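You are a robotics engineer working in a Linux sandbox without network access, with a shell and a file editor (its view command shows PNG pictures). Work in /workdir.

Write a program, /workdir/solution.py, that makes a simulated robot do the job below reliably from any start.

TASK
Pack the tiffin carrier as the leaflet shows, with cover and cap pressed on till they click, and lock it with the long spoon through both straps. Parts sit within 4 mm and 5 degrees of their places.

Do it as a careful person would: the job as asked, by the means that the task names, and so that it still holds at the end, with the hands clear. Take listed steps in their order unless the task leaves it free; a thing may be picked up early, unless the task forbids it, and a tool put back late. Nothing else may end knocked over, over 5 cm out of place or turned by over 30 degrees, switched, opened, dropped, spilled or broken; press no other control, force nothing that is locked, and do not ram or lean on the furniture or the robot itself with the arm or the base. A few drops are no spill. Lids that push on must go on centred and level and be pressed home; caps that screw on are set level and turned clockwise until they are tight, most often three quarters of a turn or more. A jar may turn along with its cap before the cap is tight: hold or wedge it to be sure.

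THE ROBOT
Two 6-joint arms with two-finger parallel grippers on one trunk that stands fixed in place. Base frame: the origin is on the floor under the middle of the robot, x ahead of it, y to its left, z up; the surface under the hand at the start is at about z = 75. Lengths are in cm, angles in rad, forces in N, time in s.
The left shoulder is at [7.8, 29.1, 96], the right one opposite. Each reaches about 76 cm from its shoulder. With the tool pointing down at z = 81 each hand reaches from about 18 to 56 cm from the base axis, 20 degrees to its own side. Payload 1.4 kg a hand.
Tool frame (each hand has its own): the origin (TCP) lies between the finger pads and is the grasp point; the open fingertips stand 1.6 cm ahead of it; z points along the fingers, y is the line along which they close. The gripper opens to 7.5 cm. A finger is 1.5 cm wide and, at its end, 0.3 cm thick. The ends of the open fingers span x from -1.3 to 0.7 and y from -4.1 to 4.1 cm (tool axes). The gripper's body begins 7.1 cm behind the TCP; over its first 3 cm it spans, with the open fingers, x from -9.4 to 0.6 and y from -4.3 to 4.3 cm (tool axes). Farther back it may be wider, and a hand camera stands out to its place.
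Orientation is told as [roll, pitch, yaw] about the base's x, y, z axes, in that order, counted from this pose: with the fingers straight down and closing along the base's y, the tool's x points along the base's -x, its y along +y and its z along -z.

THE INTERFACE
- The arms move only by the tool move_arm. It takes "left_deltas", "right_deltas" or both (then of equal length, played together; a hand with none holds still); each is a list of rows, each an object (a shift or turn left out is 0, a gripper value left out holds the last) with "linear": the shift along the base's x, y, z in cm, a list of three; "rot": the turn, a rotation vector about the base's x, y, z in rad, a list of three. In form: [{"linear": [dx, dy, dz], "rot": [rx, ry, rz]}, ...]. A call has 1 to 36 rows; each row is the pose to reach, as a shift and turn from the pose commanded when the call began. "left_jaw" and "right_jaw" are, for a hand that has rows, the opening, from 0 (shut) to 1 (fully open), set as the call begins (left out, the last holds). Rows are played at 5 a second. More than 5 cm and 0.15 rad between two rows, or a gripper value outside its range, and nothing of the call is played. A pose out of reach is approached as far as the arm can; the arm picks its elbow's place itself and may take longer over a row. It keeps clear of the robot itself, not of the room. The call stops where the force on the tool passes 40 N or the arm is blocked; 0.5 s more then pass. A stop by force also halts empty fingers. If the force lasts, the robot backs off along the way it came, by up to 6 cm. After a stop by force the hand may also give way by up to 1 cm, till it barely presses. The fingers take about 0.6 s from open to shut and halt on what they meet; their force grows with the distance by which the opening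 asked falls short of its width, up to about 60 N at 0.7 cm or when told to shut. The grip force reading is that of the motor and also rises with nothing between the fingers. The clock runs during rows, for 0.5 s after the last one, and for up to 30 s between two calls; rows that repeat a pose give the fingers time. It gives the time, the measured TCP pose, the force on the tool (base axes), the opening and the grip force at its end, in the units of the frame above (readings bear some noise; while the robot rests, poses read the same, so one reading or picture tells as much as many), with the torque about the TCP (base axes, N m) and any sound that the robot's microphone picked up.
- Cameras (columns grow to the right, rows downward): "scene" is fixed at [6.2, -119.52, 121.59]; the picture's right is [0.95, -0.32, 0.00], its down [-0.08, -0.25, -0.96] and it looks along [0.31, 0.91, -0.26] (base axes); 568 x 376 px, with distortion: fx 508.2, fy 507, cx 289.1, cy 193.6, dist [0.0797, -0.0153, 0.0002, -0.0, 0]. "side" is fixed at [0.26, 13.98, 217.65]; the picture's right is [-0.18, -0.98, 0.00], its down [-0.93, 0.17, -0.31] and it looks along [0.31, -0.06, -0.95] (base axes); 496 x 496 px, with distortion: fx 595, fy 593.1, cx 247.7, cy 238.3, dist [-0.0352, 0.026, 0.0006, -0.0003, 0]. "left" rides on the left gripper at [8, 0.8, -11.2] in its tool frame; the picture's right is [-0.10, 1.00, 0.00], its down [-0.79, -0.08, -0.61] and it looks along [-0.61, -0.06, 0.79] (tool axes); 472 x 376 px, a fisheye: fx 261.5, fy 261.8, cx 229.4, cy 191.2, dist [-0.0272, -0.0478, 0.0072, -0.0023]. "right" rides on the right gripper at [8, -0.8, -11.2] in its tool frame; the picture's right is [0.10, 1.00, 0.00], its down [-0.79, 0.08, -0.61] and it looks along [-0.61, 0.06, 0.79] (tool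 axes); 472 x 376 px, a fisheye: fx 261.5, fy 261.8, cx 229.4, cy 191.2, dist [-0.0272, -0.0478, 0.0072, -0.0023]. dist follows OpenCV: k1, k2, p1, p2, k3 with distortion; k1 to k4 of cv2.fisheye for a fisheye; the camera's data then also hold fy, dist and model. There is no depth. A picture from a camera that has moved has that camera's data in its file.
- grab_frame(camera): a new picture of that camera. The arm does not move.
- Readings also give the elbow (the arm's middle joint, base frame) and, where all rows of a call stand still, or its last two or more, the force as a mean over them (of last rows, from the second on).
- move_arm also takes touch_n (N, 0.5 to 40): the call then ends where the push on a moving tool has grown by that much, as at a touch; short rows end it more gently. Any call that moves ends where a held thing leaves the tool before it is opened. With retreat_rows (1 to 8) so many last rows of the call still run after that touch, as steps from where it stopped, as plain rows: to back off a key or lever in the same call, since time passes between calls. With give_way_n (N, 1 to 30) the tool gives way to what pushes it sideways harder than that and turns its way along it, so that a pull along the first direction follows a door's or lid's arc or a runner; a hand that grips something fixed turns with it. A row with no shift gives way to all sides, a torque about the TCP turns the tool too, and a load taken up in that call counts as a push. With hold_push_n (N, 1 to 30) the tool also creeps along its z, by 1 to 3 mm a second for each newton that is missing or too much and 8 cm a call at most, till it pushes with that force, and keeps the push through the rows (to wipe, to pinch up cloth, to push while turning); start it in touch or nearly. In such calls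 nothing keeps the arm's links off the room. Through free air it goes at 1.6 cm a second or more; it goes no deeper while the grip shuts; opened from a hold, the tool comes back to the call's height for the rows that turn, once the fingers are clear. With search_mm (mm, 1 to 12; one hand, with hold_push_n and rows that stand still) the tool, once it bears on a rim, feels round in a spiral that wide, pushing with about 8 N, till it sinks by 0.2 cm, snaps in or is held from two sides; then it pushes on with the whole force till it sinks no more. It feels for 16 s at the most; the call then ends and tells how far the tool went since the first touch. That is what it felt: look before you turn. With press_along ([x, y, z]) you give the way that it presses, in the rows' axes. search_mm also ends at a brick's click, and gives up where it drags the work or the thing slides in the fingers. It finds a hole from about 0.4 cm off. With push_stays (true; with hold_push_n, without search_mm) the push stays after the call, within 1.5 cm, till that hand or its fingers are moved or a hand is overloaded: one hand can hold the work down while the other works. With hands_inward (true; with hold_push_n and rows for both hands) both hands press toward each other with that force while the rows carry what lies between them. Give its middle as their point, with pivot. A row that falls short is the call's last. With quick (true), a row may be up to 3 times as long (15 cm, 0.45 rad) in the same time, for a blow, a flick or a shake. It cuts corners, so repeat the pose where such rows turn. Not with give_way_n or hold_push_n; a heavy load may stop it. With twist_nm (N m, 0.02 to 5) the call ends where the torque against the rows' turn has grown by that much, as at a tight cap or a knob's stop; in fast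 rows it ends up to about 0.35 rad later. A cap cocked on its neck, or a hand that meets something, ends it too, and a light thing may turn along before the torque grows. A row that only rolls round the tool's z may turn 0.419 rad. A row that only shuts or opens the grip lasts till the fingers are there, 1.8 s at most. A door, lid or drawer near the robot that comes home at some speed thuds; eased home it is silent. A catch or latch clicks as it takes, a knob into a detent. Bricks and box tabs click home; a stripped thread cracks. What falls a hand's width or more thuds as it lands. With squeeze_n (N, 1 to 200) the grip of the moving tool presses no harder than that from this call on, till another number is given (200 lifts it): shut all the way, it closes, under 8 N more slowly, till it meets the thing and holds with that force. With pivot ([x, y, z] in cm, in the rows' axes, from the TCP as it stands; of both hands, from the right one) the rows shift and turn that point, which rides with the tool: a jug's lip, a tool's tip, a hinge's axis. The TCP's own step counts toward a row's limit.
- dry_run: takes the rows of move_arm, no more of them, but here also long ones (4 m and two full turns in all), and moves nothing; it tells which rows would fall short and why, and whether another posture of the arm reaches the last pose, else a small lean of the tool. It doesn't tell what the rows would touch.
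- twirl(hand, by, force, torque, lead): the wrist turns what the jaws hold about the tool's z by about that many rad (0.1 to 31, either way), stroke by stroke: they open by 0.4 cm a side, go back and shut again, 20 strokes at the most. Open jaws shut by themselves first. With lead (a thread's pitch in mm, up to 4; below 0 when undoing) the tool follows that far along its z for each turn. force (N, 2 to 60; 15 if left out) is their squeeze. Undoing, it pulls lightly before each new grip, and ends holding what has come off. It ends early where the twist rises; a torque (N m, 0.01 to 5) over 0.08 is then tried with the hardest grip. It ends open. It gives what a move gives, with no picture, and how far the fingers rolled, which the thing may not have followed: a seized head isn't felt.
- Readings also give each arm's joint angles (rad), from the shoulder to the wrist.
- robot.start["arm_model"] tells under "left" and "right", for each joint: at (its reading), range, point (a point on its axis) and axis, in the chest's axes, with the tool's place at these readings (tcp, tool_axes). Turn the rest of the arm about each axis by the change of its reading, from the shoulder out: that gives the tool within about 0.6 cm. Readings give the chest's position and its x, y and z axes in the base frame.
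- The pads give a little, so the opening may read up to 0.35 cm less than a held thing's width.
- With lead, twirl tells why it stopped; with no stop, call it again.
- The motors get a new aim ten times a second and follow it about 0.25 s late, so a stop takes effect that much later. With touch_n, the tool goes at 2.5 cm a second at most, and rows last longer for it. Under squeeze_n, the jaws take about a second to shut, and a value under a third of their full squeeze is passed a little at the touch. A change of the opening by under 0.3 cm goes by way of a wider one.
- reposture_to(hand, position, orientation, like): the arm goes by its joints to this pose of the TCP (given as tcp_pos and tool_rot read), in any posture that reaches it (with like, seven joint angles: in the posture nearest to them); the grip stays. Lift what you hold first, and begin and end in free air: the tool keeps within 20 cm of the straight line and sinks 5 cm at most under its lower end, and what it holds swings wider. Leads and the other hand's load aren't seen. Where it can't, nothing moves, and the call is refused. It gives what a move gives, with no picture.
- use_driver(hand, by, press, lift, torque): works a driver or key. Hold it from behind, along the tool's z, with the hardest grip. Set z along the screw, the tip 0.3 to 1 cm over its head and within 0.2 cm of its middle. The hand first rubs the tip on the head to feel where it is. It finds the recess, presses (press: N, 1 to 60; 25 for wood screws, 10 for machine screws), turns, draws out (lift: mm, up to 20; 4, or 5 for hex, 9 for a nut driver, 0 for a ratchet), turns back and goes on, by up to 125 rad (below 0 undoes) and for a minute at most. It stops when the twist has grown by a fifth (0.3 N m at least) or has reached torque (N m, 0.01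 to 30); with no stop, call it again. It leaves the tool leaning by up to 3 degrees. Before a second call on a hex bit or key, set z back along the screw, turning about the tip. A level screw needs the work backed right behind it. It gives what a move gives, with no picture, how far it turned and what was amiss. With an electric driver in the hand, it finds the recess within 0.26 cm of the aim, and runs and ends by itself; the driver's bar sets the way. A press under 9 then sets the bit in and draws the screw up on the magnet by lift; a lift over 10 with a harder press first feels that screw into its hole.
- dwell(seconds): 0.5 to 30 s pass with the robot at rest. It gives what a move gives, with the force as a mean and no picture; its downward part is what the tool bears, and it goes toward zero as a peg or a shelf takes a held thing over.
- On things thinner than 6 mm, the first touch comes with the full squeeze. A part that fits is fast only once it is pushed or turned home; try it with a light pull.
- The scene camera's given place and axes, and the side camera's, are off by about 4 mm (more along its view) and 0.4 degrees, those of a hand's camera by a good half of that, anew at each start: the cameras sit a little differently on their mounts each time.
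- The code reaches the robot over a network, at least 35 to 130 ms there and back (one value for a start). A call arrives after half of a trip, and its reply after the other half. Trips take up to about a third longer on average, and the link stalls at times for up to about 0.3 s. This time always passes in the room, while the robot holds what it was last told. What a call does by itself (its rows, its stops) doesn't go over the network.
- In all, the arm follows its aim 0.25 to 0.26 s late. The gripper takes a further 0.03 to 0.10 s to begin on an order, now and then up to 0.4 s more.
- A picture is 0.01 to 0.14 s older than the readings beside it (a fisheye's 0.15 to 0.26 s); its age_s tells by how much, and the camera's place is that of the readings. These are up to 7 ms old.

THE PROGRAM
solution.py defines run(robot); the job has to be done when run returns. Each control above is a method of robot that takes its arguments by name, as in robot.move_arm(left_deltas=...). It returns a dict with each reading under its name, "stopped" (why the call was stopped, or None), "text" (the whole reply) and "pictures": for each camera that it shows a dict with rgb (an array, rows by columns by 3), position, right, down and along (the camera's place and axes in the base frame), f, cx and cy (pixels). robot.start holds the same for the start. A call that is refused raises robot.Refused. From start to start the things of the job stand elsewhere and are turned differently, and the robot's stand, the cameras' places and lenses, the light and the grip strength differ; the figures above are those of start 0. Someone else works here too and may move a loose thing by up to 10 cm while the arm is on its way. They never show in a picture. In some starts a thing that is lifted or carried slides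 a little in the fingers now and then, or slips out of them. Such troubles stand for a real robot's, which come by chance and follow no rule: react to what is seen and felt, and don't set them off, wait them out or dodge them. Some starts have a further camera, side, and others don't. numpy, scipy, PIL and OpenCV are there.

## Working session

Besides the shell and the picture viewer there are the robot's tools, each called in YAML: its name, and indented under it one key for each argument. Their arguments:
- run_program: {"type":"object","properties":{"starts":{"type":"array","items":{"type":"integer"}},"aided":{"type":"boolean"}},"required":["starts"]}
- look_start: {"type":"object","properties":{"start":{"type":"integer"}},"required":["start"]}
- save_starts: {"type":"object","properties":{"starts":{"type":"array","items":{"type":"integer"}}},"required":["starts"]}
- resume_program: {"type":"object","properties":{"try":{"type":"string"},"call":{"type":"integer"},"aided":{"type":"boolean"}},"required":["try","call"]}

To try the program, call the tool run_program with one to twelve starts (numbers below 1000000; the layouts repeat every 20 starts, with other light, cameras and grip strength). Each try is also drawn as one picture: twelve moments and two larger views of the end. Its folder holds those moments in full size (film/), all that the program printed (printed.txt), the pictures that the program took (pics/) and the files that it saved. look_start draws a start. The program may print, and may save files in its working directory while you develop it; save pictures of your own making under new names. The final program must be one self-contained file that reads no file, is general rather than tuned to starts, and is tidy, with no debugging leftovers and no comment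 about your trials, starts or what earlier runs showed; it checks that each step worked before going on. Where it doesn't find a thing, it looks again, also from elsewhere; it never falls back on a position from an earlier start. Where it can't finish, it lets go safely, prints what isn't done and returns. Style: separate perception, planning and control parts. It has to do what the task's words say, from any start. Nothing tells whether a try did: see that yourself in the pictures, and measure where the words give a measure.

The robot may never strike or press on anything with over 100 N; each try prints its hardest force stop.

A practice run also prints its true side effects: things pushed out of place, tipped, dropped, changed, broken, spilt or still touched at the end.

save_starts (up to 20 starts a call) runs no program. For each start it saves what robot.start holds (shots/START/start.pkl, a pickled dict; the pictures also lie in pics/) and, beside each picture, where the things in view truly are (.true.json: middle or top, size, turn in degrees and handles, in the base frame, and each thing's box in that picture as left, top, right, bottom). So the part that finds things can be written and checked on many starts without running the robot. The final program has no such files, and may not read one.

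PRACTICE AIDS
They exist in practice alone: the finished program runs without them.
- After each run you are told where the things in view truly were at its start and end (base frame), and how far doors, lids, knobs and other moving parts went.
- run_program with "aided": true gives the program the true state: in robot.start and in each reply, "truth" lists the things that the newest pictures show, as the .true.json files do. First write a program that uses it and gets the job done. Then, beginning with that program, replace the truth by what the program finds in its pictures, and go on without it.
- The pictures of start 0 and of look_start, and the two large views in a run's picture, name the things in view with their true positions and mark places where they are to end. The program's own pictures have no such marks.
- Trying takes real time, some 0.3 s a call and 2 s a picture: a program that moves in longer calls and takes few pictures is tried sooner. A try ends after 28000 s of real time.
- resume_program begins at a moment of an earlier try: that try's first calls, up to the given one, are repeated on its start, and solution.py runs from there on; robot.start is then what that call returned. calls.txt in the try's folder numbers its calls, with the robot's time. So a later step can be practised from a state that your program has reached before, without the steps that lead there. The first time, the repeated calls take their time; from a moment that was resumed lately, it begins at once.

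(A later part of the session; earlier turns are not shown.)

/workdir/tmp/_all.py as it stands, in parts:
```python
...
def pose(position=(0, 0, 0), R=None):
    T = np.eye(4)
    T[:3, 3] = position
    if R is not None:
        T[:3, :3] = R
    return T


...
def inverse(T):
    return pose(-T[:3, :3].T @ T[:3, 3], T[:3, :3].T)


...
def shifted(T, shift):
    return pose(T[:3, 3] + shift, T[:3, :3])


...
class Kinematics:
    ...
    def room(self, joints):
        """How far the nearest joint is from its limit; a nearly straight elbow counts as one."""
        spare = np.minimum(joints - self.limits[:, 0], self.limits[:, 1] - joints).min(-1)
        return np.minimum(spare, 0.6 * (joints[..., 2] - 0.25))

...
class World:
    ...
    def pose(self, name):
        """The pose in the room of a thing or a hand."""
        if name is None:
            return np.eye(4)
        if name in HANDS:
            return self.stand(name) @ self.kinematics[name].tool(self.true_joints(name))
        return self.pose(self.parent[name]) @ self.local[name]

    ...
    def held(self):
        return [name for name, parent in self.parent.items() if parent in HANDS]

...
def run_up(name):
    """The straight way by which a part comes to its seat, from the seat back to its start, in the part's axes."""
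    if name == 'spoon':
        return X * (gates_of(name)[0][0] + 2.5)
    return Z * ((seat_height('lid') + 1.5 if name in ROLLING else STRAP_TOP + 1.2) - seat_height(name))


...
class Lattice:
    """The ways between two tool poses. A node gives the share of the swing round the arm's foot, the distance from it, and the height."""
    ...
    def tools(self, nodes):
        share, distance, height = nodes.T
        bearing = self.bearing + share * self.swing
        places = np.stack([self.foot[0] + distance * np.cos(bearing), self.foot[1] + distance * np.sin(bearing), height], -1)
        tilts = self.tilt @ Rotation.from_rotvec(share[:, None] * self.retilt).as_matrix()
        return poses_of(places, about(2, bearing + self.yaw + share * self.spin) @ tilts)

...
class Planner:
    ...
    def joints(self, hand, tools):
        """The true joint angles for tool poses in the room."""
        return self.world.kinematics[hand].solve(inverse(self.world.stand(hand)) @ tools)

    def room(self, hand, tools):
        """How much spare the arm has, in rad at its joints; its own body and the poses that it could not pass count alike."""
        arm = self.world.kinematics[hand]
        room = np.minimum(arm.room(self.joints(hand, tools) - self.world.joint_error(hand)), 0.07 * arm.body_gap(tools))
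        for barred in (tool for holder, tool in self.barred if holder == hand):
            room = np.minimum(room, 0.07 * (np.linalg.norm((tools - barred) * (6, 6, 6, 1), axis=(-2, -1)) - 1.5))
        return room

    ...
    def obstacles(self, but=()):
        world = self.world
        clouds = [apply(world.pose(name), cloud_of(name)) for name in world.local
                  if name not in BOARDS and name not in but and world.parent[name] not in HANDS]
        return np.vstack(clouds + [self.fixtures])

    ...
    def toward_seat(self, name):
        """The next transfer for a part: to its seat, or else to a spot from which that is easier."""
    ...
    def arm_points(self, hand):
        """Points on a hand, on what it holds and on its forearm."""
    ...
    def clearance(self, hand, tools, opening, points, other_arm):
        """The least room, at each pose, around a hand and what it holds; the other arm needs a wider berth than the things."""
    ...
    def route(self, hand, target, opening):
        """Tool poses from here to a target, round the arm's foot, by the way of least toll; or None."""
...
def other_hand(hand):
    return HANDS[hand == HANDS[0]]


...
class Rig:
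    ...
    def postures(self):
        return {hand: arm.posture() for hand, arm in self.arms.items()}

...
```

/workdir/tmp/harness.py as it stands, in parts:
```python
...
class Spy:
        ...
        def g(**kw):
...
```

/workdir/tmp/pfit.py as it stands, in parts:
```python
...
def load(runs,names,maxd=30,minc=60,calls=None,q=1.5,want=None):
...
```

```bash
cd /workdir; grep "== \|TROUBLE\|dry" runs/034_start40/calls.log | grep -v "seated\|find" | cut -c1-170 | head -50; grep -v "^      \|^\[ck" runs/034_start40/calls.log | sed -n '/^447/,$p' | cut -c1-165 | grep -v "move . 6 \|sunk" | sed -n '1,32p'
```

```text
== pick frame right 6.1 [45.45 -1.56 75.  ]
== down frame [45.45 -1.56 75.  ] tilt 0.00 cost 6.1
== pick dal left 1.3 final
!! TROUBLE stopped in row 24 (left hand): the held thing left the tool; the commanded pose is now the measured one
== locate dal True [35.91 16.82 75.84] [-0.  0.  1.]
== pick dal left 1.1 final
== pick cover right 0.5 final
== pick rice right 1.0 final
== pick bread left 0.2 final
== pick pot left 2.6 final
== pick cap left 1.6 final
== pick lid right 1.0 final
== pick spoon right 0.6 final
!! TROUBLE no clear way for the right hand
== down spoon [ 38.48 -20.91  77.8 ] tilt 0.00 cost 0.2
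!! TROUBLE stopped in row 13 (right hand): the held thing left the tool; the commanded pose is now the measured one
== locate spoon True [ 44.05 -21.26  76.16] [-0.    0.03  1.  ]
== pick spoon right 6.6 final
!! TROUBLE the carrier is not where it was
== locate frame True [45.43 -1.67 75.01] [-0.  0.  1.]
!! TROUBLE the carrier is not where it was
== locate frame True [45.4  -1.71 74.98] [-0.  0.  1.]
== down spoon [32.38  3.17 77.  ] tilt 0.00 cost 0.2
== locate spoon True [32.55  3.04 75.36] [-0.   -0.03  1.  ]
== pick spoon left 4.5 final
447 move l 18  [29.51, 26.17, 98.24] [0.0, -0.3, 0.0] 5.08  
448 move l 18  [24.18, 45.14, 102.84] [-0.3, 1.0, 0.0] 5.08  
450 move r 20  [28.87, -21.52, 98.17] [-0.3, -0.5, 0.8] 3.88  
451 move r 20  [31.88, 2.77, 89.47] [-1.6, -0.6, -0.3] 3.88  
452 look r  board1 0.89/40/1 board2 0.90/29/0 lid 0.89/139/12 dal 0.37/103/5 rice 0.86/99/21 bread 0.73/93/9 frame 0.83/180/3
   search spoon 0.76 (array([32.54,  3.04, 75.36]), array([-0.  , -0.03,  1.  ]))
452 look r  spoon 0.85/95/1 board1 0.90/41/1 board2 0.90/29/1 lid 0.88/139/5 dal 0.37/104/5 rice 0.86/100/21 bread 0.74/93/8 frame 0.83/180/3
== locate spoon True [32.55  3.04 75.36] [-0.   -0.03  1.  ]
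== pick spoon left 4.5 final
454 move r 19  [28.57, -21.16, 100.36] [-0.3, 0.6, 1.1] 3.88  
455 move r 19  [24.52, -45.74, 103.07] [-0.1, 0.2, -0.7] 3.88  
457 move l 31 {'left_jaw': 0.6693333333333332} [32.56, 10.71, 82.98] [-1.0, 0.3, -0.4] 5.08  
458 look l  spoon 0.87/100/2 board1 0.90/32/2 lid 0.78/61/2 dal 0.62/51/4 rice 0.80/45/1 bread 0.47/54/1 frame 0.86/98/5
459 move l 10  [32.55, 10.7, 78.1] [0.4, 1.1, 0.0] 5.08  
460 look l  spoon 0.87/74/3 board1 0.92/29/0 lid 0.56/35/1 dal 0.57/44/2 rice 0.80/50/1 bread 0.42/49/1 frame 0.79/39/2
463 move l 5  [32.4, 10.7, 77.88] [0.0, 0.4, -0.2] 5.08  
464 move l 9  [32.29, 10.63, 76.71] [0.5, 0.8, 0.1] 5.08  
465 move l 4 {'left_jaw': 0.0} [32.35, 10.66, 76.61] [0.3, -0.1, 0.7] 2.88  
466 move l 10  [32.22, 10.69, 78.89] [0.5, 0.4, -1.0] 2.88  
467 look l  spoon 0.86/50/1 board1 0.89/29/0 lid 0.71/38/5 dal 0.61/57/6 rice 0.78/59/1 bread 0.45/44/2 frame 0.80/56/1
   held [ 0.07  0.03  0.43 -0.   -0.01 -0.  ]
469 move l 20  [27.27, 9.12, 86.79] [0.0, 0.4, -0.3] 2.88  
470 move l 20  [23.52, 8.86, 89.64] [-0.1, 0.4, 0.5] 2.88  
472 move r 27  [37.9, -16.74, 106.41] [-0.7, 0.1, -0.4] 3.88  
473 look r  spoon 0.77/107/1 lid 0.82/136/1 frame 0.78/162/2 board1 0.96/90/1 dal 0.51/144/1 rice 0.81/135/7 bread 0.78/112/4
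474 look l  spoon 0.85/50/5 frame 0.82/28/1 board1 0.95/70/6 board2 0.93/53/3 dal 0.59/48/1 rice 0.86/33/9
475 move l 11  [25.6, 8.3, 89.46] [-0.8, 0.5, -0.2] 2.88  
476 look r  spoon 0.79/104/1 lid 0.83/134/1 frame 0.78/161/1 board1 0.97/91/1 dal 0.51/144/1 rice 0.82/135/8 bread 0.77/113/4
477 look l  spoon 0.83/52/2 board1 0.97/66/2 board2 0.93/57/3 dal 0.62/33/4 rice 0.79/48/4
480 look r  spoon 0.83/106/4 lid 0.82/133/0 frame 0.76/161/1 board1 0.97/90/0 dal 0.51/143/1 rice 0.80/135/8 bread 0.76/113/4
481 look l  spoon 0.82/50/2 board1 0.97/65/2 board2 0.93/56/3 dal 0.48/36/1 rice 0.86/50/4
482 move l 15  [26.67, 7.7, 89.48] [-1.1, -0.2, -1.7] 2.88  
```

```bash
cd /workdir/tmp; export OMP_NUM_THREADS=1 OPENBLAS_NUM_THREADS=1; grep -v "^      " ../runs/034_start59/calls.log | sed -n '/== pick spoon/,$p' | cut -c1-165 | grep -v "move . 6 \|sunk" | sed -n '1,75p' | grep -v look; cat > w5.py <<'E'
from dev import *
import harness
run,ck=sys.argv[1],int(sys.argv[2])
job,ex=pickle.load(open(f'/workdir/runs/{run}/ck/%03d.pkl'%ck,'rb')); W=job.world; P=job.planner; P.barred=[]; P.failed=[]
name=W.held()[0]; t=P.toward_seat(name); h=t.hand
target=(t.goal@pose(run_up(name)) if t.final else shifted(t.goal,1.5*Z))@inverse(W.local[name]); op=W.postures[h].opening
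print(name,h,t.cost,t.final,'start',W.pose(h)[:3,3],P.joints(h,W.pose(h)),'target',target[:3,3],P.joints(h,target),P.room(h,target))
L=Lattice(W.pose(h),target,W.kinematics[h].base); print('swing',L.swing,'spin',L.spin,L.retilt)
around=P.obstacles(),P.arm_points(other_hand(h)); print('end gaps',P.clearance(h,np.array([W.pose(h),target]),op,*around))
T=L.tools(L.nodes); room=P.room(h,T); gap=P.clearance(h,T,op,*around)
for s in np.unique(L.nodes[:,0]):
    m=L.nodes[:,0]==s; ok=m&(room>0.03)&(gap>0.9); print('%.2f'%s,(m&(room>0.03)).sum(),ok.sum(), np.unique(L.nodes[ok,1]).round(0), np.unique(L.nodes[ok,2]).round(0))
print(P.route(h,target,op) is not None)
E
python w5.py 034_start40 378
```

```text
== pick spoon right 0.4 final
348 move r 25 {'right_jaw': 0.6693333333333332} [41.75, -13.03, 95.6] [1.0, 0.6, 0.4] 4.99  
349 move r 25 {'right_jaw': 0.6693333333333332} [45.69, -28.68, 83.96] [0.1, 0.5, -0.2] 4.99  
351 move r 8  [45.43, -28.84, 79.92] [0.4, 0.8, 0.3] 4.99  
354 move r 9  [45.59, -28.86, 77.53] [0.2, 0.6, -0.8] 4.99  
355 move r 4 {'right_jaw': 0.0} [45.54, -28.84, 77.49] [-0.4, 0.3, 1.1] 2.91  
356 move r 9  [45.37, -28.8, 79.79] [0.3, -1.1, -0.6] 2.91  
   held [-0.06 -0.11  0.52  0.02  0.01  0.01]
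[ck 357]
359 move r 18  [36.43, -21.76, 89.53] [-0.8, 0.0, -1.4] 2.91  
361 move l 29  [27.16, 8.58, 103.44] [0.3, 1.0, -1.3] 5.03  
364 move r 11  [36.52, -20.21, 89.08] [0.1, -0.7, 0.1] 0.0 [ 0.12  0.18  2.01  0.86  0.96 -1.37] ['heard: thud', 'stopped in row 9 (right hand): the held thing left 
!! TROUBLE stopped in row 9 (right hand): the held thing left the tool; the commanded pose is now the measured one
[ck 364]
365 repo r 0 {'hand': 'right', 'position': [36.52, -20.21, 89.08], 'orientation': [0.03, -0.612, 1.511], 'like': [0.124, 0.183, 0.0, 2.009, 0.859, 0.963, -1.368]} [3
366 move r 4 {'right_jaw': 0.0} [36.51, -20.19, 89.08] [0.5, 0.7, -0.3] 0.0  
367 move l 4 {'left_jaw': 0.6706666666666667} [27.21, 8.55, 103.45] [-0.5, -0.4, 0.4] 5.03  
368 move r 4 {'right_jaw': 0.2} [36.51, -20.17, 89.08] [0.0, 0.1, 0.5] 1.5  
370 move l 29  [24.4, 46.67, 102.93] [-0.1, -1.1, -0.5] 5.03  
372 move r 28  [35.89, -12.11, 89.08] [-1.3, -1.0, -0.7] 1.5  
375 move r 15  [35.7, -12.52, 89.31] [1.6, 1.3, -0.9] 1.5  
   search spoon 0.78 (array([ 36.76, -13.39,  76.16]), array([-0.01,  0.05,  1.  ]))
== locate spoon True [ 36.73 -13.41  76.18] [0.   0.05 1.  ]
== pick spoon right 2.9 final
378 move r 11 {'right_jaw': 0.6693333333333332} [36.66, -19.92, 83.62] [0.5, 0.4, 0.2] 4.99  
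380 move r 10  [36.71, -20.14, 79.1] [-0.5, -0.2, 0.3] 4.99  
382 move r 5  [36.7, -19.9, 78.6] [-1.4, -0.4, 1.2] 4.99  
383 move r 9  [36.64, -19.87, 77.43] [-0.7, -0.1, 0.8] 4.99  
384 move r 4 {'right_jaw': 0.0} [36.69, -19.86, 77.4] [0.1, 0.1, 1.3] 2.9  
385 move r 10  [36.89, -19.73, 80.01] [0.6, 0.1, -0.9] 2.9  
   held [ 0.08 -0.06  0.44  0.02 -0.01 -0.  ]
[ck 386]
!! TROUBLE no clear way for the right hand
[ck 386]
387 move r 4 {'right_jaw': 0.0} [36.9, -19.72, 80.02] [0.5, -0.7, -1.6] 2.9  
388 move l 4 {'left_jaw': 0.6706666666666667} [24.37, 46.77, 103.06] [-0.3, 0.3, -0.7] 5.03  
== down spoon [ 35.42 -17.64  77.8 ] tilt 0.00 cost 0.1
390 move r 15  [32.2, -23.03, 80.19] [1.1, -0.1, -0.3] 2.9  
392 move r 14  [32.18, -23.33, 77.75] [-0.8, 0.0, -0.8] 2.9  
393 move r 7  [31.99, -23.22, 77.4] [0.9, -0.6, 2.7] 2.9  
394 move r 4 {'squeeze_n': 200, 'right_jaw': 0.52} [31.87, -23.3, 77.47] [0.1, -0.5, 0.0] 3.9  
395 move r 13  [31.83, -23.1, 83.65] [1.1, 0.1, -0.3] 3.9  
[ck 396]
== pick spoon right 6.8 final
398 move r 15 {'right_jaw': 0.6693333333333332} [31.58, -24.57, 84.18] [0.8, -0.1, 0.2] 4.99  
400 move r 15  [31.38, -24.45, 78.84] [-0.4, -0.3, 0.9] 4.99  
405 move r 13  [31.24, -24.43, 77.48] [-0.5, 0.0, 1.2] 4.99  
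406 move r 4 {'right_jaw': 0.0} [31.28, -24.45, 77.5] [-0.6, 0.4, 0.6] 2.9  
407 move r 15  [31.55, -24.44, 80.14] [-0.2, 0.1, -1.5] 2.9  
   held [-0.04  0.12  0.45  0.02 -0.   -0.02]
[ck 408]
410 move r 31  [36.43, -22.9, 89.83] [-0.2, 0.7, -0.2] 2.9  
412 move l 30  [29.95, 5.79, 100.65] [0.4, 1.0, 0.2] 5.03  
415 move r 13  [36.46, -20.61, 89.97] [1.5, -0.6, 0.2] 2.9  
spoon right 0.8863271589835685 True start [ 47.83 -28.98  79.43] [-0.06  0.77  1.26  1.15 -0.45 -1.62] target [23.23  7.97 88.91] [1.2  0.61 1.14 1.42 0.44 1.63] 0.28657898669246695
swing 1.1205490376559823 spin -3.1048248835347465 [-0.    0.01  0.  ]
end gaps [1.79 0.83]
0.00 135 125 [18. 21. 24. 27. 30. 33. 36. 39. 42. 42. 45. 48. 51.] [ 78.  79.  82.  84.  86.  88.  89.  90.  92.  94.  96.  98. 100.]
0.04 145 135 [18. 21. 24. 27. 30. 33. 36. 39. 42. 42. 45. 48. 51.] [ 78.  79.  82.  84.  86.  88.  89.  90.  92.  94.  96.  98. 100.]
0.09 160 142 [18. 21. 24. 27. 30. 33. 36. 39. 42. 42. 45. 48. 51.] [ 78.  79.  82.  84.  86.  88.  89.  90.  92.  94.  96.  98. 100. 102.]
0.13 170 144 [18. 21. 24. 27. 30. 33. 36. 39. 42. 42. 45. 48. 51. 54.] [ 78.  79.  82.  84.  86.  88.  89.  90.  92.  94.  96.  98. 100. 102.]
0.17 178 148 [18. 21. 24. 27. 30. 33. 36. 39. 42. 42. 45. 48. 51. 54.] [ 78.  79.  82.  84.  86.  88.  89.  90.  92.  94.  96.  98. 100. 102.]
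0.22 179 143 [18. 21. 24. 27. 30. 33. 36. 39. 42. 42. 45. 48. 51. 54.] [ 78.  79.  82.  84.  86.  88.  89.  90.  92.  94.  96.  98. 100. 102.]
0.26 182 144 [18. 21. 24. 27. 30. 33. 36. 39. 42. 42. 45. 48. 51. 54.] [ 78.  79.  82.  84.  86.  88.  89.  90.  92.  94.  96.  98. 100. 102.]
0.30 186 131 [18. 21. 24. 27. 30. 33. 36. 39. 42. 42. 45. 48. 51. 54. 57.] [ 78.  79.  82.  84.  86.  88.  89.  90.  92.  94.  96.  98. 100. 102.]
0.35 187 119 [18. 21. 24. 27. 30. 33. 36. 39. 42. 42. 45. 48. 51. 54. 57.] [ 78.  79.  82.  84.  86.  88.  89.  90.  92.  94.  96.  98. 100. 102.]
0.39 180 91 [18. 21. 24. 27. 30. 33. 36. 39. 42. 42. 45. 48. 51. 54.] [ 78.  79.  82.  84.  86.  88.  89.  90.  92.  94.  96.  98. 100. 102.]
0.43 178 88 [18. 21. 24. 27. 30. 33. 36. 39. 42. 42. 45. 48. 51. 54.] [ 82.  84.  86.  88.  89.  90.  92.  94.  96.  98. 100. 102.]
0.48 180 79 [18. 21. 24. 27. 30. 33. 36. 39. 42. 42. 45. 48. 51. 54.] [ 82.  84.  86.  88.  89.  90.  92.  94.  96.  98. 100. 102.]
0.52 178 80 [18. 21. 24. 27. 30. 33. 36. 39. 42. 42. 45. 48. 51. 54.] [ 82.  84.  86.  88.  89.  90.  92.  94.  96.  98. 100. 102.]
0.57 174 77 [18. 21. 24. 27. 30. 33. 36. 39. 42. 42. 45. 48. 51. 54.] [ 82.  84.  86.  88.  89.  90.  92.  94.  96.  98. 100. 102.]
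0.61 174 81 [18. 21. 24. 27. 30. 33. 36. 39. 42. 42. 45. 48. 51. 54.] [ 82.  84.  86.  88.  89.  90.  92.  94.  96.  98. 100. 102.]
0.65 178 91 [18. 21. 24. 27. 30. 33. 36. 39. 42. 42. 45. 48. 51. 54. 57.] [ 82.  84.  86.  88.  89.  90.  92.  94.  96.  98. 100. 102.]
0.70 173 110 [18. 21. 24. 27. 30. 33. 36. 39. 42. 42. 45. 48. 51. 54. 57.] [ 78.  79.  82.  84.  86.  88.  89.  90.  92.  94.  96.  98. 100. 102.]
0.74 170 118 [18. 21. 24. 27. 30. 33. 36. 39. 42. 42. 45. 48. 51. 54.] [ 78.  79.  82.  84.  86.  88.  89.  90.  92.  94.  96.  98. 100. 102.]
0.78 164 120 [18. 21. 24. 27. 30. 33. 36. 39. 42. 42. 45. 48. 51. 54.] [ 78.  79.  82.  84.  86.  88.  89.  90.  92.  94.  96.  98. 100. 102.]
0.83 154 124 [18. 21. 24. 27. 30. 33. 36. 39. 42. 42. 45. 48. 51. 54.] [ 78.  79.  82.  84.  86.  88.  89.  90.  92.  94.  96.  98. 100. 102.]
0.87 148 119 [18. 21. 24. 27. 30. 33. 36. 39. 42. 42. 45. 48. 51. 54.] [ 78.  79.  82.  84.  86.  88.  89.  90.  92.  94.  96.  98. 100. 102.]
0.91 136 113 [18. 21. 24. 27. 30. 33. 36. 39. 42. 42. 45. 48. 51. 54.] [ 79.  82.  84.  86.  88.  89.  90.  92.  94.  96.  98. 100. 102.]
0.96 120 102 [18. 21. 24. 27. 30. 33. 36. 39. 42. 42. 45. 48. 51.] [ 82.  84.  86.  88.  89.  90.  92.  94.  96.  98. 100. 102.]
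1.00 104 100 [18. 21. 24. 27. 30. 33. 36. 39. 42. 42. 45. 48. 51.] [ 82.  84.  86.  88.  89.  90.  92.  94.  96.  98. 100.]
False
```

```bash
cd /workdir/tmp; export OMP_NUM_THREADS=1 OPENBLAS_NUM_THREADS=1; cat > w5.py <<'E'
from dev import *
import harness
run,ck=sys.argv[1],int(sys.argv[2])
job,ex=pickle.load(open(f'/workdir/runs/{run}/ck/%03d.pkl'%ck,'rb')); W=job.world; P=job.planner; P.barred=[]; P.failed=[]
name=W.held()[0]; t=P.toward_seat(name); h=t.hand
target=(t.goal@pose(run_up(name)) if t.final else shifted(t.goal,1.5*Z))@inverse(W.local[name]); op=W.postures[h].opening
print(name,h,t.cost,t.final,'start',W.pose(h)[:3,3],'target',target[:3,3])
around=P.obstacles(),P.arm_points(other_hand(h)); print('end gaps',P.clearance(h,np.array([W.pose(h),target]),op,*around))
_r=Lattice.rounded
def r(self,path,n):
    s=_r(self,path,n)
    if n==2:
        T=self.tools(s); g=P.clearance(h,T,op,*around); room=P.room(h,T); i=np.argmin(g); print('n',len(s),'worst',i,'%.2f'%g[i],s[i],'room %.2f'%room.min(),np.argmin(room),'nodes',len(path),'min node gap %.2f'%P.clearance(h,self.tools(self.nodes[path]),op,*around).min(), g[max(i-3,0):i+4])
    return s
Lattice.rounded=r
print(P.route(h,target,op) is not None)
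E
python w5.py 034_start40 378;  python w5.py 034_start59 386
```

```text
spoon right 0.8863271589835685 True start [ 47.83 -28.98  79.43] target [23.23  7.97 88.91]
end gaps [1.79 0.83]
n 81 worst 79 0.44 [ 1.   42.62 89.2 ] room 0.21 75 nodes 26 min node gap 0.83 [1.83 1.61 0.81 0.44 0.83]
n 80 worst 77 0.59 [ 0.99 42.49 90.28] room 0.22 72 nodes 25 min node gap 0.83 [2.9  2.24 1.38 0.59 0.61 0.83]
n 95 worst 92 0.33 [ 1.   40.87 90.47] room 0.18 34 nodes 28 min node gap 0.83 [1.6  1.44 0.94 0.33 0.79 0.83]
n 95 worst 93 0.42 [ 1.   40.78 89.29] room 0.19 34 nodes 28 min node gap 0.83 [2.03 1.63 1.04 0.42 0.83]
n 96 worst 94 0.40 [ 1.   40.7  88.92] room 0.18 34 nodes 28 min node gap 0.83 [2.96 2.02 1.07 0.4  0.83]
n 97 worst 95 0.44 [ 1.   40.75 88.6 ] room 0.17 91 nodes 29 min node gap 0.83 [2.85 1.92 0.98 0.44 0.83]
False
spoon right 0.6161119542310062 True start [ 36.81 -20.3   79.9 ] target [ 36.33 -21.78  89.39]
end gaps [0.47 0.77]
n 31 worst 1 0.26 [ 0.21 33.11 79.9 ] room 0.39 24 nodes 11 min node gap 0.47 [0.47 0.26 0.64 0.5  1.01]
n 29 worst 1 0.15 [ 0.2  33.04 80.31] room 0.39 22 nodes 10 min node gap 0.47 [0.47 0.15 0.63 0.7  0.76]
n 29 worst 4 0.45 [ 0.92 30.81 81.83] room 0.42 23 nodes 12 min node gap 0.47 [0.48 0.71 0.63 0.45 0.95 1.3  2.15]
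False
```

```bash
cd /workdir; grep "TROUBLE\|== \|sunk\|held \[\|dry" runs/034_start50/calls.log | sed -n '/== pick pot/,$p' | cut -c1-140 | head -24; echo; grep "TROUBLE\|== \|sunk\|held \[\|dry" runs/034_start58/calls.log | sed -n '/== pick cap/,$p' | cut -c1-140 | head -50
```

```text
== pick pot left 4.3 final
   sunk [-0.01 -0.01  0.15  0.   -0.   -0.  ]
   held [-0.14 -0.01  0.26  0.01 -0.02 -0.01]
!! TROUBLE stopped in row 8 (left hand): the held thing left the tool; the commanded pose is now the measured one
== locate pot True [ 43.59 -15.05  85.76] [0.89 0.08 0.44]
== pick pot right 8.0 ('odd', 0.9, 3.6, array([ 0.68,  0.06, -0.73]))
!! TROUBLE the pot is not where it was
== locate pot True [ 43.91 -14.89  85.23] [0.9  0.01 0.43]
!! TROUBLE no way to go on was found
== locate pot True [ 41.78 -16.08  84.91] [-0.29  0.56 -0.77]
!! TROUBLE no way to go on was found
== locate pot True [ 43.83 -15.45  85.47] [0.87 0.13 0.47]
!! TROUBLE no way to go on was found
== locate pot True [ 43.81 -15.06  85.44] [ 0.91 -0.05  0.42]
!! TROUBLE no way to go on was found
== locate pot True [ 43.58 -14.92  85.28] [0.96 0.02 0.29]
== pick pot right 12.7 ('odd', 0.9, 3.6, array([ 0.68,  0.01, -0.73]))
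!! TROUBLE the pot is not where it was

== pick cap left 1.5 final
   sunk [ 0.04  0.02  0.04 -0.    0.    0.  ]
   held [0.02 0.   0.18 0.01 0.   0.  ]
!! TROUBLE stopped in row 13 (left hand): the held thing left the tool; the commanded pose is now the measured one
== locate cap True [41.33 -1.25 75.49] [-0.2  -0.09 -0.98]
!! TROUBLE no way to go on was found
== locate cap True [41.1  -1.21 75.97] [-0.04  0.04 -1.  ]
== pick cap left 5.0 ('odd', 2.0, 4.2, array([-0.15, -0.54, -0.83]))
   sunk [ 0.1   0.07  0.05  0.   -0.    0.  ]
   held [-0.17  0.5  -0.35  0.02  0.02  0.06]
== down cap [42.01 11.23 77.98] tilt 1.68 cost 11.5
== locate cap True [45.35 10.54 75.83] [ 0.   -0.02 -1.  ]
!! TROUBLE no way to go on was found
== locate cap True [45.32 10.3  75.75] [-0.04  0.04 -1.  ]
!! TROUBLE no way to go on was found
== locate cap True [45.17 10.45 75.66] [-0.    0.05 -1.  ]
!! TROUBLE no way to go on was found
== locate cap True [44.85 11.14 75.92] [-0.02  0.06 -1.  ]
!! TROUBLE no way to go on was found
== locate cap True [44.73 11.16 75.76] [-0.01  0.02 -1.  ]
!! TROUBLE no way to go on was found
== locate cap True [44.66 11.23 75.71] [ 0.02  0.04 -1.  ]
!! TROUBLE no way to go on was found
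== locate cap True [44.66 11.73 76.47] [ 0.    0.05 -1.  ]
== pick cap left 5.0 ('odd', 2.0, 4.2, array([-0.01, -0.43, -0.9 ]))
!! TROUBLE the cap is not where it was
== locate cap True [38.57  9.98 76.22] [ 0.01  0.08 -1.  ]
!! TROUBLE no way to go on was found
== locate cap True [38.96  9.85 75.74] [-0.09 -0.01 -1.  ]
!! TROUBLE no way to go on was found
== locate cap True [39.    9.11 76.58] [-0. -0. -1.]
== pick cap right 4.4 ('odd', 2.0, 4.2, array([-0.24,  0.64, -0.73]))
   sunk [ 0.22 -0.13  0.22  0.01  0.   -0.01]
   held [-0.06 -0.06 -0.48 -0.01 -0.01  0.01]
== down cap [37.84  7.31 77.97] tilt 1.69 cost 9.5
== locate cap True [37.56  8.36 76.61] [ 0.  0. -1.]
== pick cap left 4.4 ('odd', 2.0, 4.2, array([ 0.46,  0.5 , -0.73]))
   sunk [ 0.13  0.04  0.31  0.   -0.   -0.01]
   held [-0.15  0.15 -0.36  0.   -0.01  0.  ]
== down cap [37.34 11.39 77.97] tilt 1.66 cost 11.1
== locate cap True [38.34 12.46 76.61] [-0.  0. -1.]
== pick cap left 4.4 ('odd', 2.0, 4.2, array([ 0.64,  0.23, -0.73]))
   sunk [ 0.25 -0.07  0.18  0.01 -0.01 -0.01]
   held [ 0.02 -0.04 -0.27  0.01 -0.04  0.01]
== down cap [37.44 11.45 77.96] tilt 1.63 cost 10.3
== locate cap True [34.97  9.79 75.81] [-0.  0.  1.]
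== pick cap right 1.1 final
   sunk [ 0.09 -0.2   0.04  0.    0.01  0.  ]
   held [ 0.06  0.12  0.17  0.   -0.01 -0.  ]
!! TROUBLE the carrier is not where it was
```

```bash
cd /workdir; grep -v "^      \|^\[ck" runs/034_start58/calls.log | sed -n '/== down cap \[42.01/,$p' | cut -c1-175 | sed -n 1,34p; grep -v "^      \|^\[ck" runs/034_start50/calls.log | sed -n '/^208/,$p' | grep "look\|search\|==" | cut -c1-150 | head -24
```

```text
== down cap [42.01 11.23 77.98] tilt 1.68 cost 11.5
313 move l 21  [38.65, 8.89, 81.61] [0.6, 0.2, 0.6] 4.02  
314 move l 21  [44.24, 10.86, 81.26] [-0.1, 0.7, 1.0] 4.02 [ 0.81  0.77  1.8   0.52  2.33 -1.72] ['the left forearm leant on something, up to 11 N']
315 look l  cap 0.78/77/1 board1 0.95/78/16 dal 0.71/29/1 frame 0.79/25/4
316 move l 10  [43.77, 11.36, 80.58] [0.2, 2.0, 2.4] 4.02 [ 0.81  0.78  1.81  0.52  2.34 -1.7 ] ['the left forearm leant on something, up to 12 N']
317 move l 10  [44.25, 10.66, 80.41] [-0.8, 1.7, 2.9] 4.02 [ 0.82  0.8   1.79  0.51  2.34 -1.71] ['the left forearm leant on something, up to 16 N']
318 move l 23 {'squeeze_n': 4} [43.56, 9.32, 80.84] [-1.0, 1.9, 1.3] 4.09 [ 0.85  0.81  1.76  0.55  2.34 -1.63] ['the left forearm leant on something, up to 15 N']
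319 move l 4 {'squeeze_n': 200, 'left_jaw': 0.6786666666666666} [43.57, 9.3, 80.84] [0.3, 3.0, 1.2] 5.1 [ 0.85  0.81  1.76  0.55  2.34 -1.63] ['the left forearm leant on somet
320 move l 14  [41.85, 8.59, 82.02] [1.2, 0.7, -1.8] 5.1 [ 0.9   0.78  1.75  0.65  2.35 -1.57] ['the left forearm leant on something, up to 11 N']
321 move l 11  [41.83, 8.64, 88.08] [0.5, -0.4, 0.1] 5.1  
323 move l 20  [34.51, 13.16, 87.89] [-0.3, 0.9, 0.5] 5.1  
324 move l 20  [42.81, 9.12, 88.85] [1.9, -0.6, -0.3] 5.1  
325 look l  board1 0.95/55/1 board2 0.95/36/1 lid 0.81/75/1 dal 0.23/110/5 rice 0.20/104/1 bread 0.17/171/3 pot 0.08/51/0 frame 0.48/186/2 spoon 0.94/102/0
327 move l 15  [42.45, 9.05, 88.76] [1.8, -0.2, -0.2] 5.1  
328 look l  board1 0.92/55/2 dal 0.08/27/0 frame 0.23/27/1
   search cap 1.70 (array([45.54, 10.62, 76.6 ]), array([-0., -0., -1.]))
328 look l  cap* 0.91/96/8 board1 0.92/55/1 dal 0.10/28/0 frame 0.21/27/1
== locate cap True [45.35 10.54 75.83] [ 0.   -0.02 -1.  ]
!! TROUBLE no way to go on was found
329 move l 4 {'left_jaw': 0.6799999999999999} [42.41, 9.04, 88.77] [1.2, -0.5, 0.1] 5.1  
330 move r 4 {'right_jaw': 0.5893333333333334} [25.01, -46.04, 102.99] [0.0, 0.1, -0.3] 4.42  
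332 move l 17  [43.42, 12.19, 88.45] [0.5, -0.5, 0.1] 5.1  
333 look l  board1 0.95/53/1 board2 0.96/55/2 dal 0.20/126/2 rice 0.16/92/1 bread 0.13/93/0 pot 0.11/34/0 frame 0.56/108/12 spoon 0.90/102/1
335 move l 17  [45.11, 14.08, 88.4] [-0.8, 0.6, -0.1] 5.1  
336 look l  board1 0.95/58/1 dal 0.23/67/2 rice 0.61/22/2 frame 0.48/45/0
   search cap 1.12 (array([45.29, 10.63, 76.65]), array([-0.,  0., -1.]))
336 look l  cap* 0.88/96/13 board1 0.95/58/1 dal 0.25/67/1 rice 0.60/23/2 frame 0.43/46/0
== locate cap True [45.32 10.3  75.75] [-0.04  0.04 -1.  ]
!! TROUBLE no way to go on was found
337 move l 4 {'left_jaw': 0.6799999999999999} [45.14, 14.08, 88.42] [-1.1, 0.3, 0.0] 5.1  
338 move r 4 {'right_jaw': 0.5893333333333334} [25.01, -46.05, 103.0] [0.1, 0.2, -0.7] 4.42  
340 move l 17  [43.35, 11.54, 88.39] [0.8, -0.6, 0.1] 5.1  
341 look l  board1 0.96/54/0 board2 0.96/55/2 dal 0.22/126/4 rice 0.14/93/2 bread 0.18/101/2 pot 0.13/37/1 frame 0.52/119/10 spoon 0.90/102/1
343 move l 17  [45.14, 13.68, 88.36] [-0.6, 1.3, -0.3] 5.1  
215 look l  board1 0.96/48/0 cap 0.92/75/0
218 look l  board1 0.90/87/5 board2 0.95/52/1 lid 0.63/60/0 cap 0.96/75/1 dal 0.60/112/0 rice 0.60/104/1 bread 0.57/136/1 frame 0.92/184/3 spoon 0.56/
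   search pot 0.35 (array([65.41, 27.41, 76.81]), array([ 0.96, -0.28, -0.  ]))
224 look r  board1 0.95/60/1 cap 0.96/74/1
   search pot 0.22 (array([ 40.49, -11.69,  85.44]), array([-0.66,  0.75, -0.01]))
   search pot 0.22 (array([ 40.49, -11.69,  85.44]), array([-0.66,  0.75, -0.01]))
   search pot 0.22 (array([ 40.49, -11.69,  85.44]), array([-0.66,  0.75, -0.01]))
227 look r  board1 0.97/70/1 board2 0.95/39/4 cap 0.95/77/0 dal 0.57/116/3 rice 0.82/128/5 bread 0.92/197/3 frame 0.92/177/2 spoon 0.87/45/0
   search pot 0.30 (array([ 40.07, -13.19,  85.18]), array([-0.62,  0.78,  0.03]))
230 look r  board1 0.91/42/1 dal 0.16/25/1 rice 0.75/52/3 bread 0.81/174/2 frame 0.81/66/3
   search pot 0.30 (array([ 40.14, -13.16,  85.32]), array([-0.63,  0.78, -0.02]))
236 look l  board1 0.90/45/3 board2 0.92/55/1 lid 0.88/184/2 dal 0.67/100/1 rice 0.86/108/3 bread 0.85/149/1 frame 0.76/180/1 spoon 0.72/58/0
   search pot 0.10 (array([ 39.04, -17.19,  88.11]), array([ 0.33,  0.26, -0.91]))
239 look l  board2 0.93/70/2 lid 0.49/52/0 dal 0.79/116/8 rice 0.78/116/4 bread 0.88/152/4 frame 0.78/113/2 spoon 0.86/102/0
   search pot 0.15 (array([ 39.16, -17.29,  88.08]), array([ 0.36,  0.27, -0.89]))
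   search pot 0.58 (array([ 43.25, -15.11,  85.96]), array([0.87, 0.07, 0.48]))
   search pot 0.58 (array([ 43.25, -15.11,  85.96]), array([0.87, 0.07, 0.48]))
266 look r  board1 0.93/38/1 board2 0.94/49/4 lid 0.87/211/2 dal 0.67/59/1 rice 0.46/38/2 bread 0.89/197/7 frame 0.82/117/1
   search pot 0.54 (array([ 43.64, -15.11,  85.7 ]), array([0.89, 0.13, 0.43]))
270 look r  board1 0.97/64/1 board2 0.78/27/2 cap 0.96/82/1 dal 0.66/104/3 rice 0.88/106/3 bread 0.85/177/3 frame 0.81/181/5 spoon 0.84/23/1
   search pot 0.62 (array([ 43.59, -15.05,  85.76]), array([0.89, 0.08, 0.44]))
270 look r  pot 0.50/29/1 board1 0.97/66/1 board2 0.80/27/1 cap 0.96/82/1 dal 0.67/103/2 rice 0.88/106/2 bread 0.85/167/2 frame 0.80/180/4 spoon 0.84/
== locate pot True [ 43.59 -15.05  85.76] [0.89 0.08 0.44]
== pick pot right 8.0 ('odd', 0.9, 3.6, array([ 0.68,  0.06, -0.73]))
```

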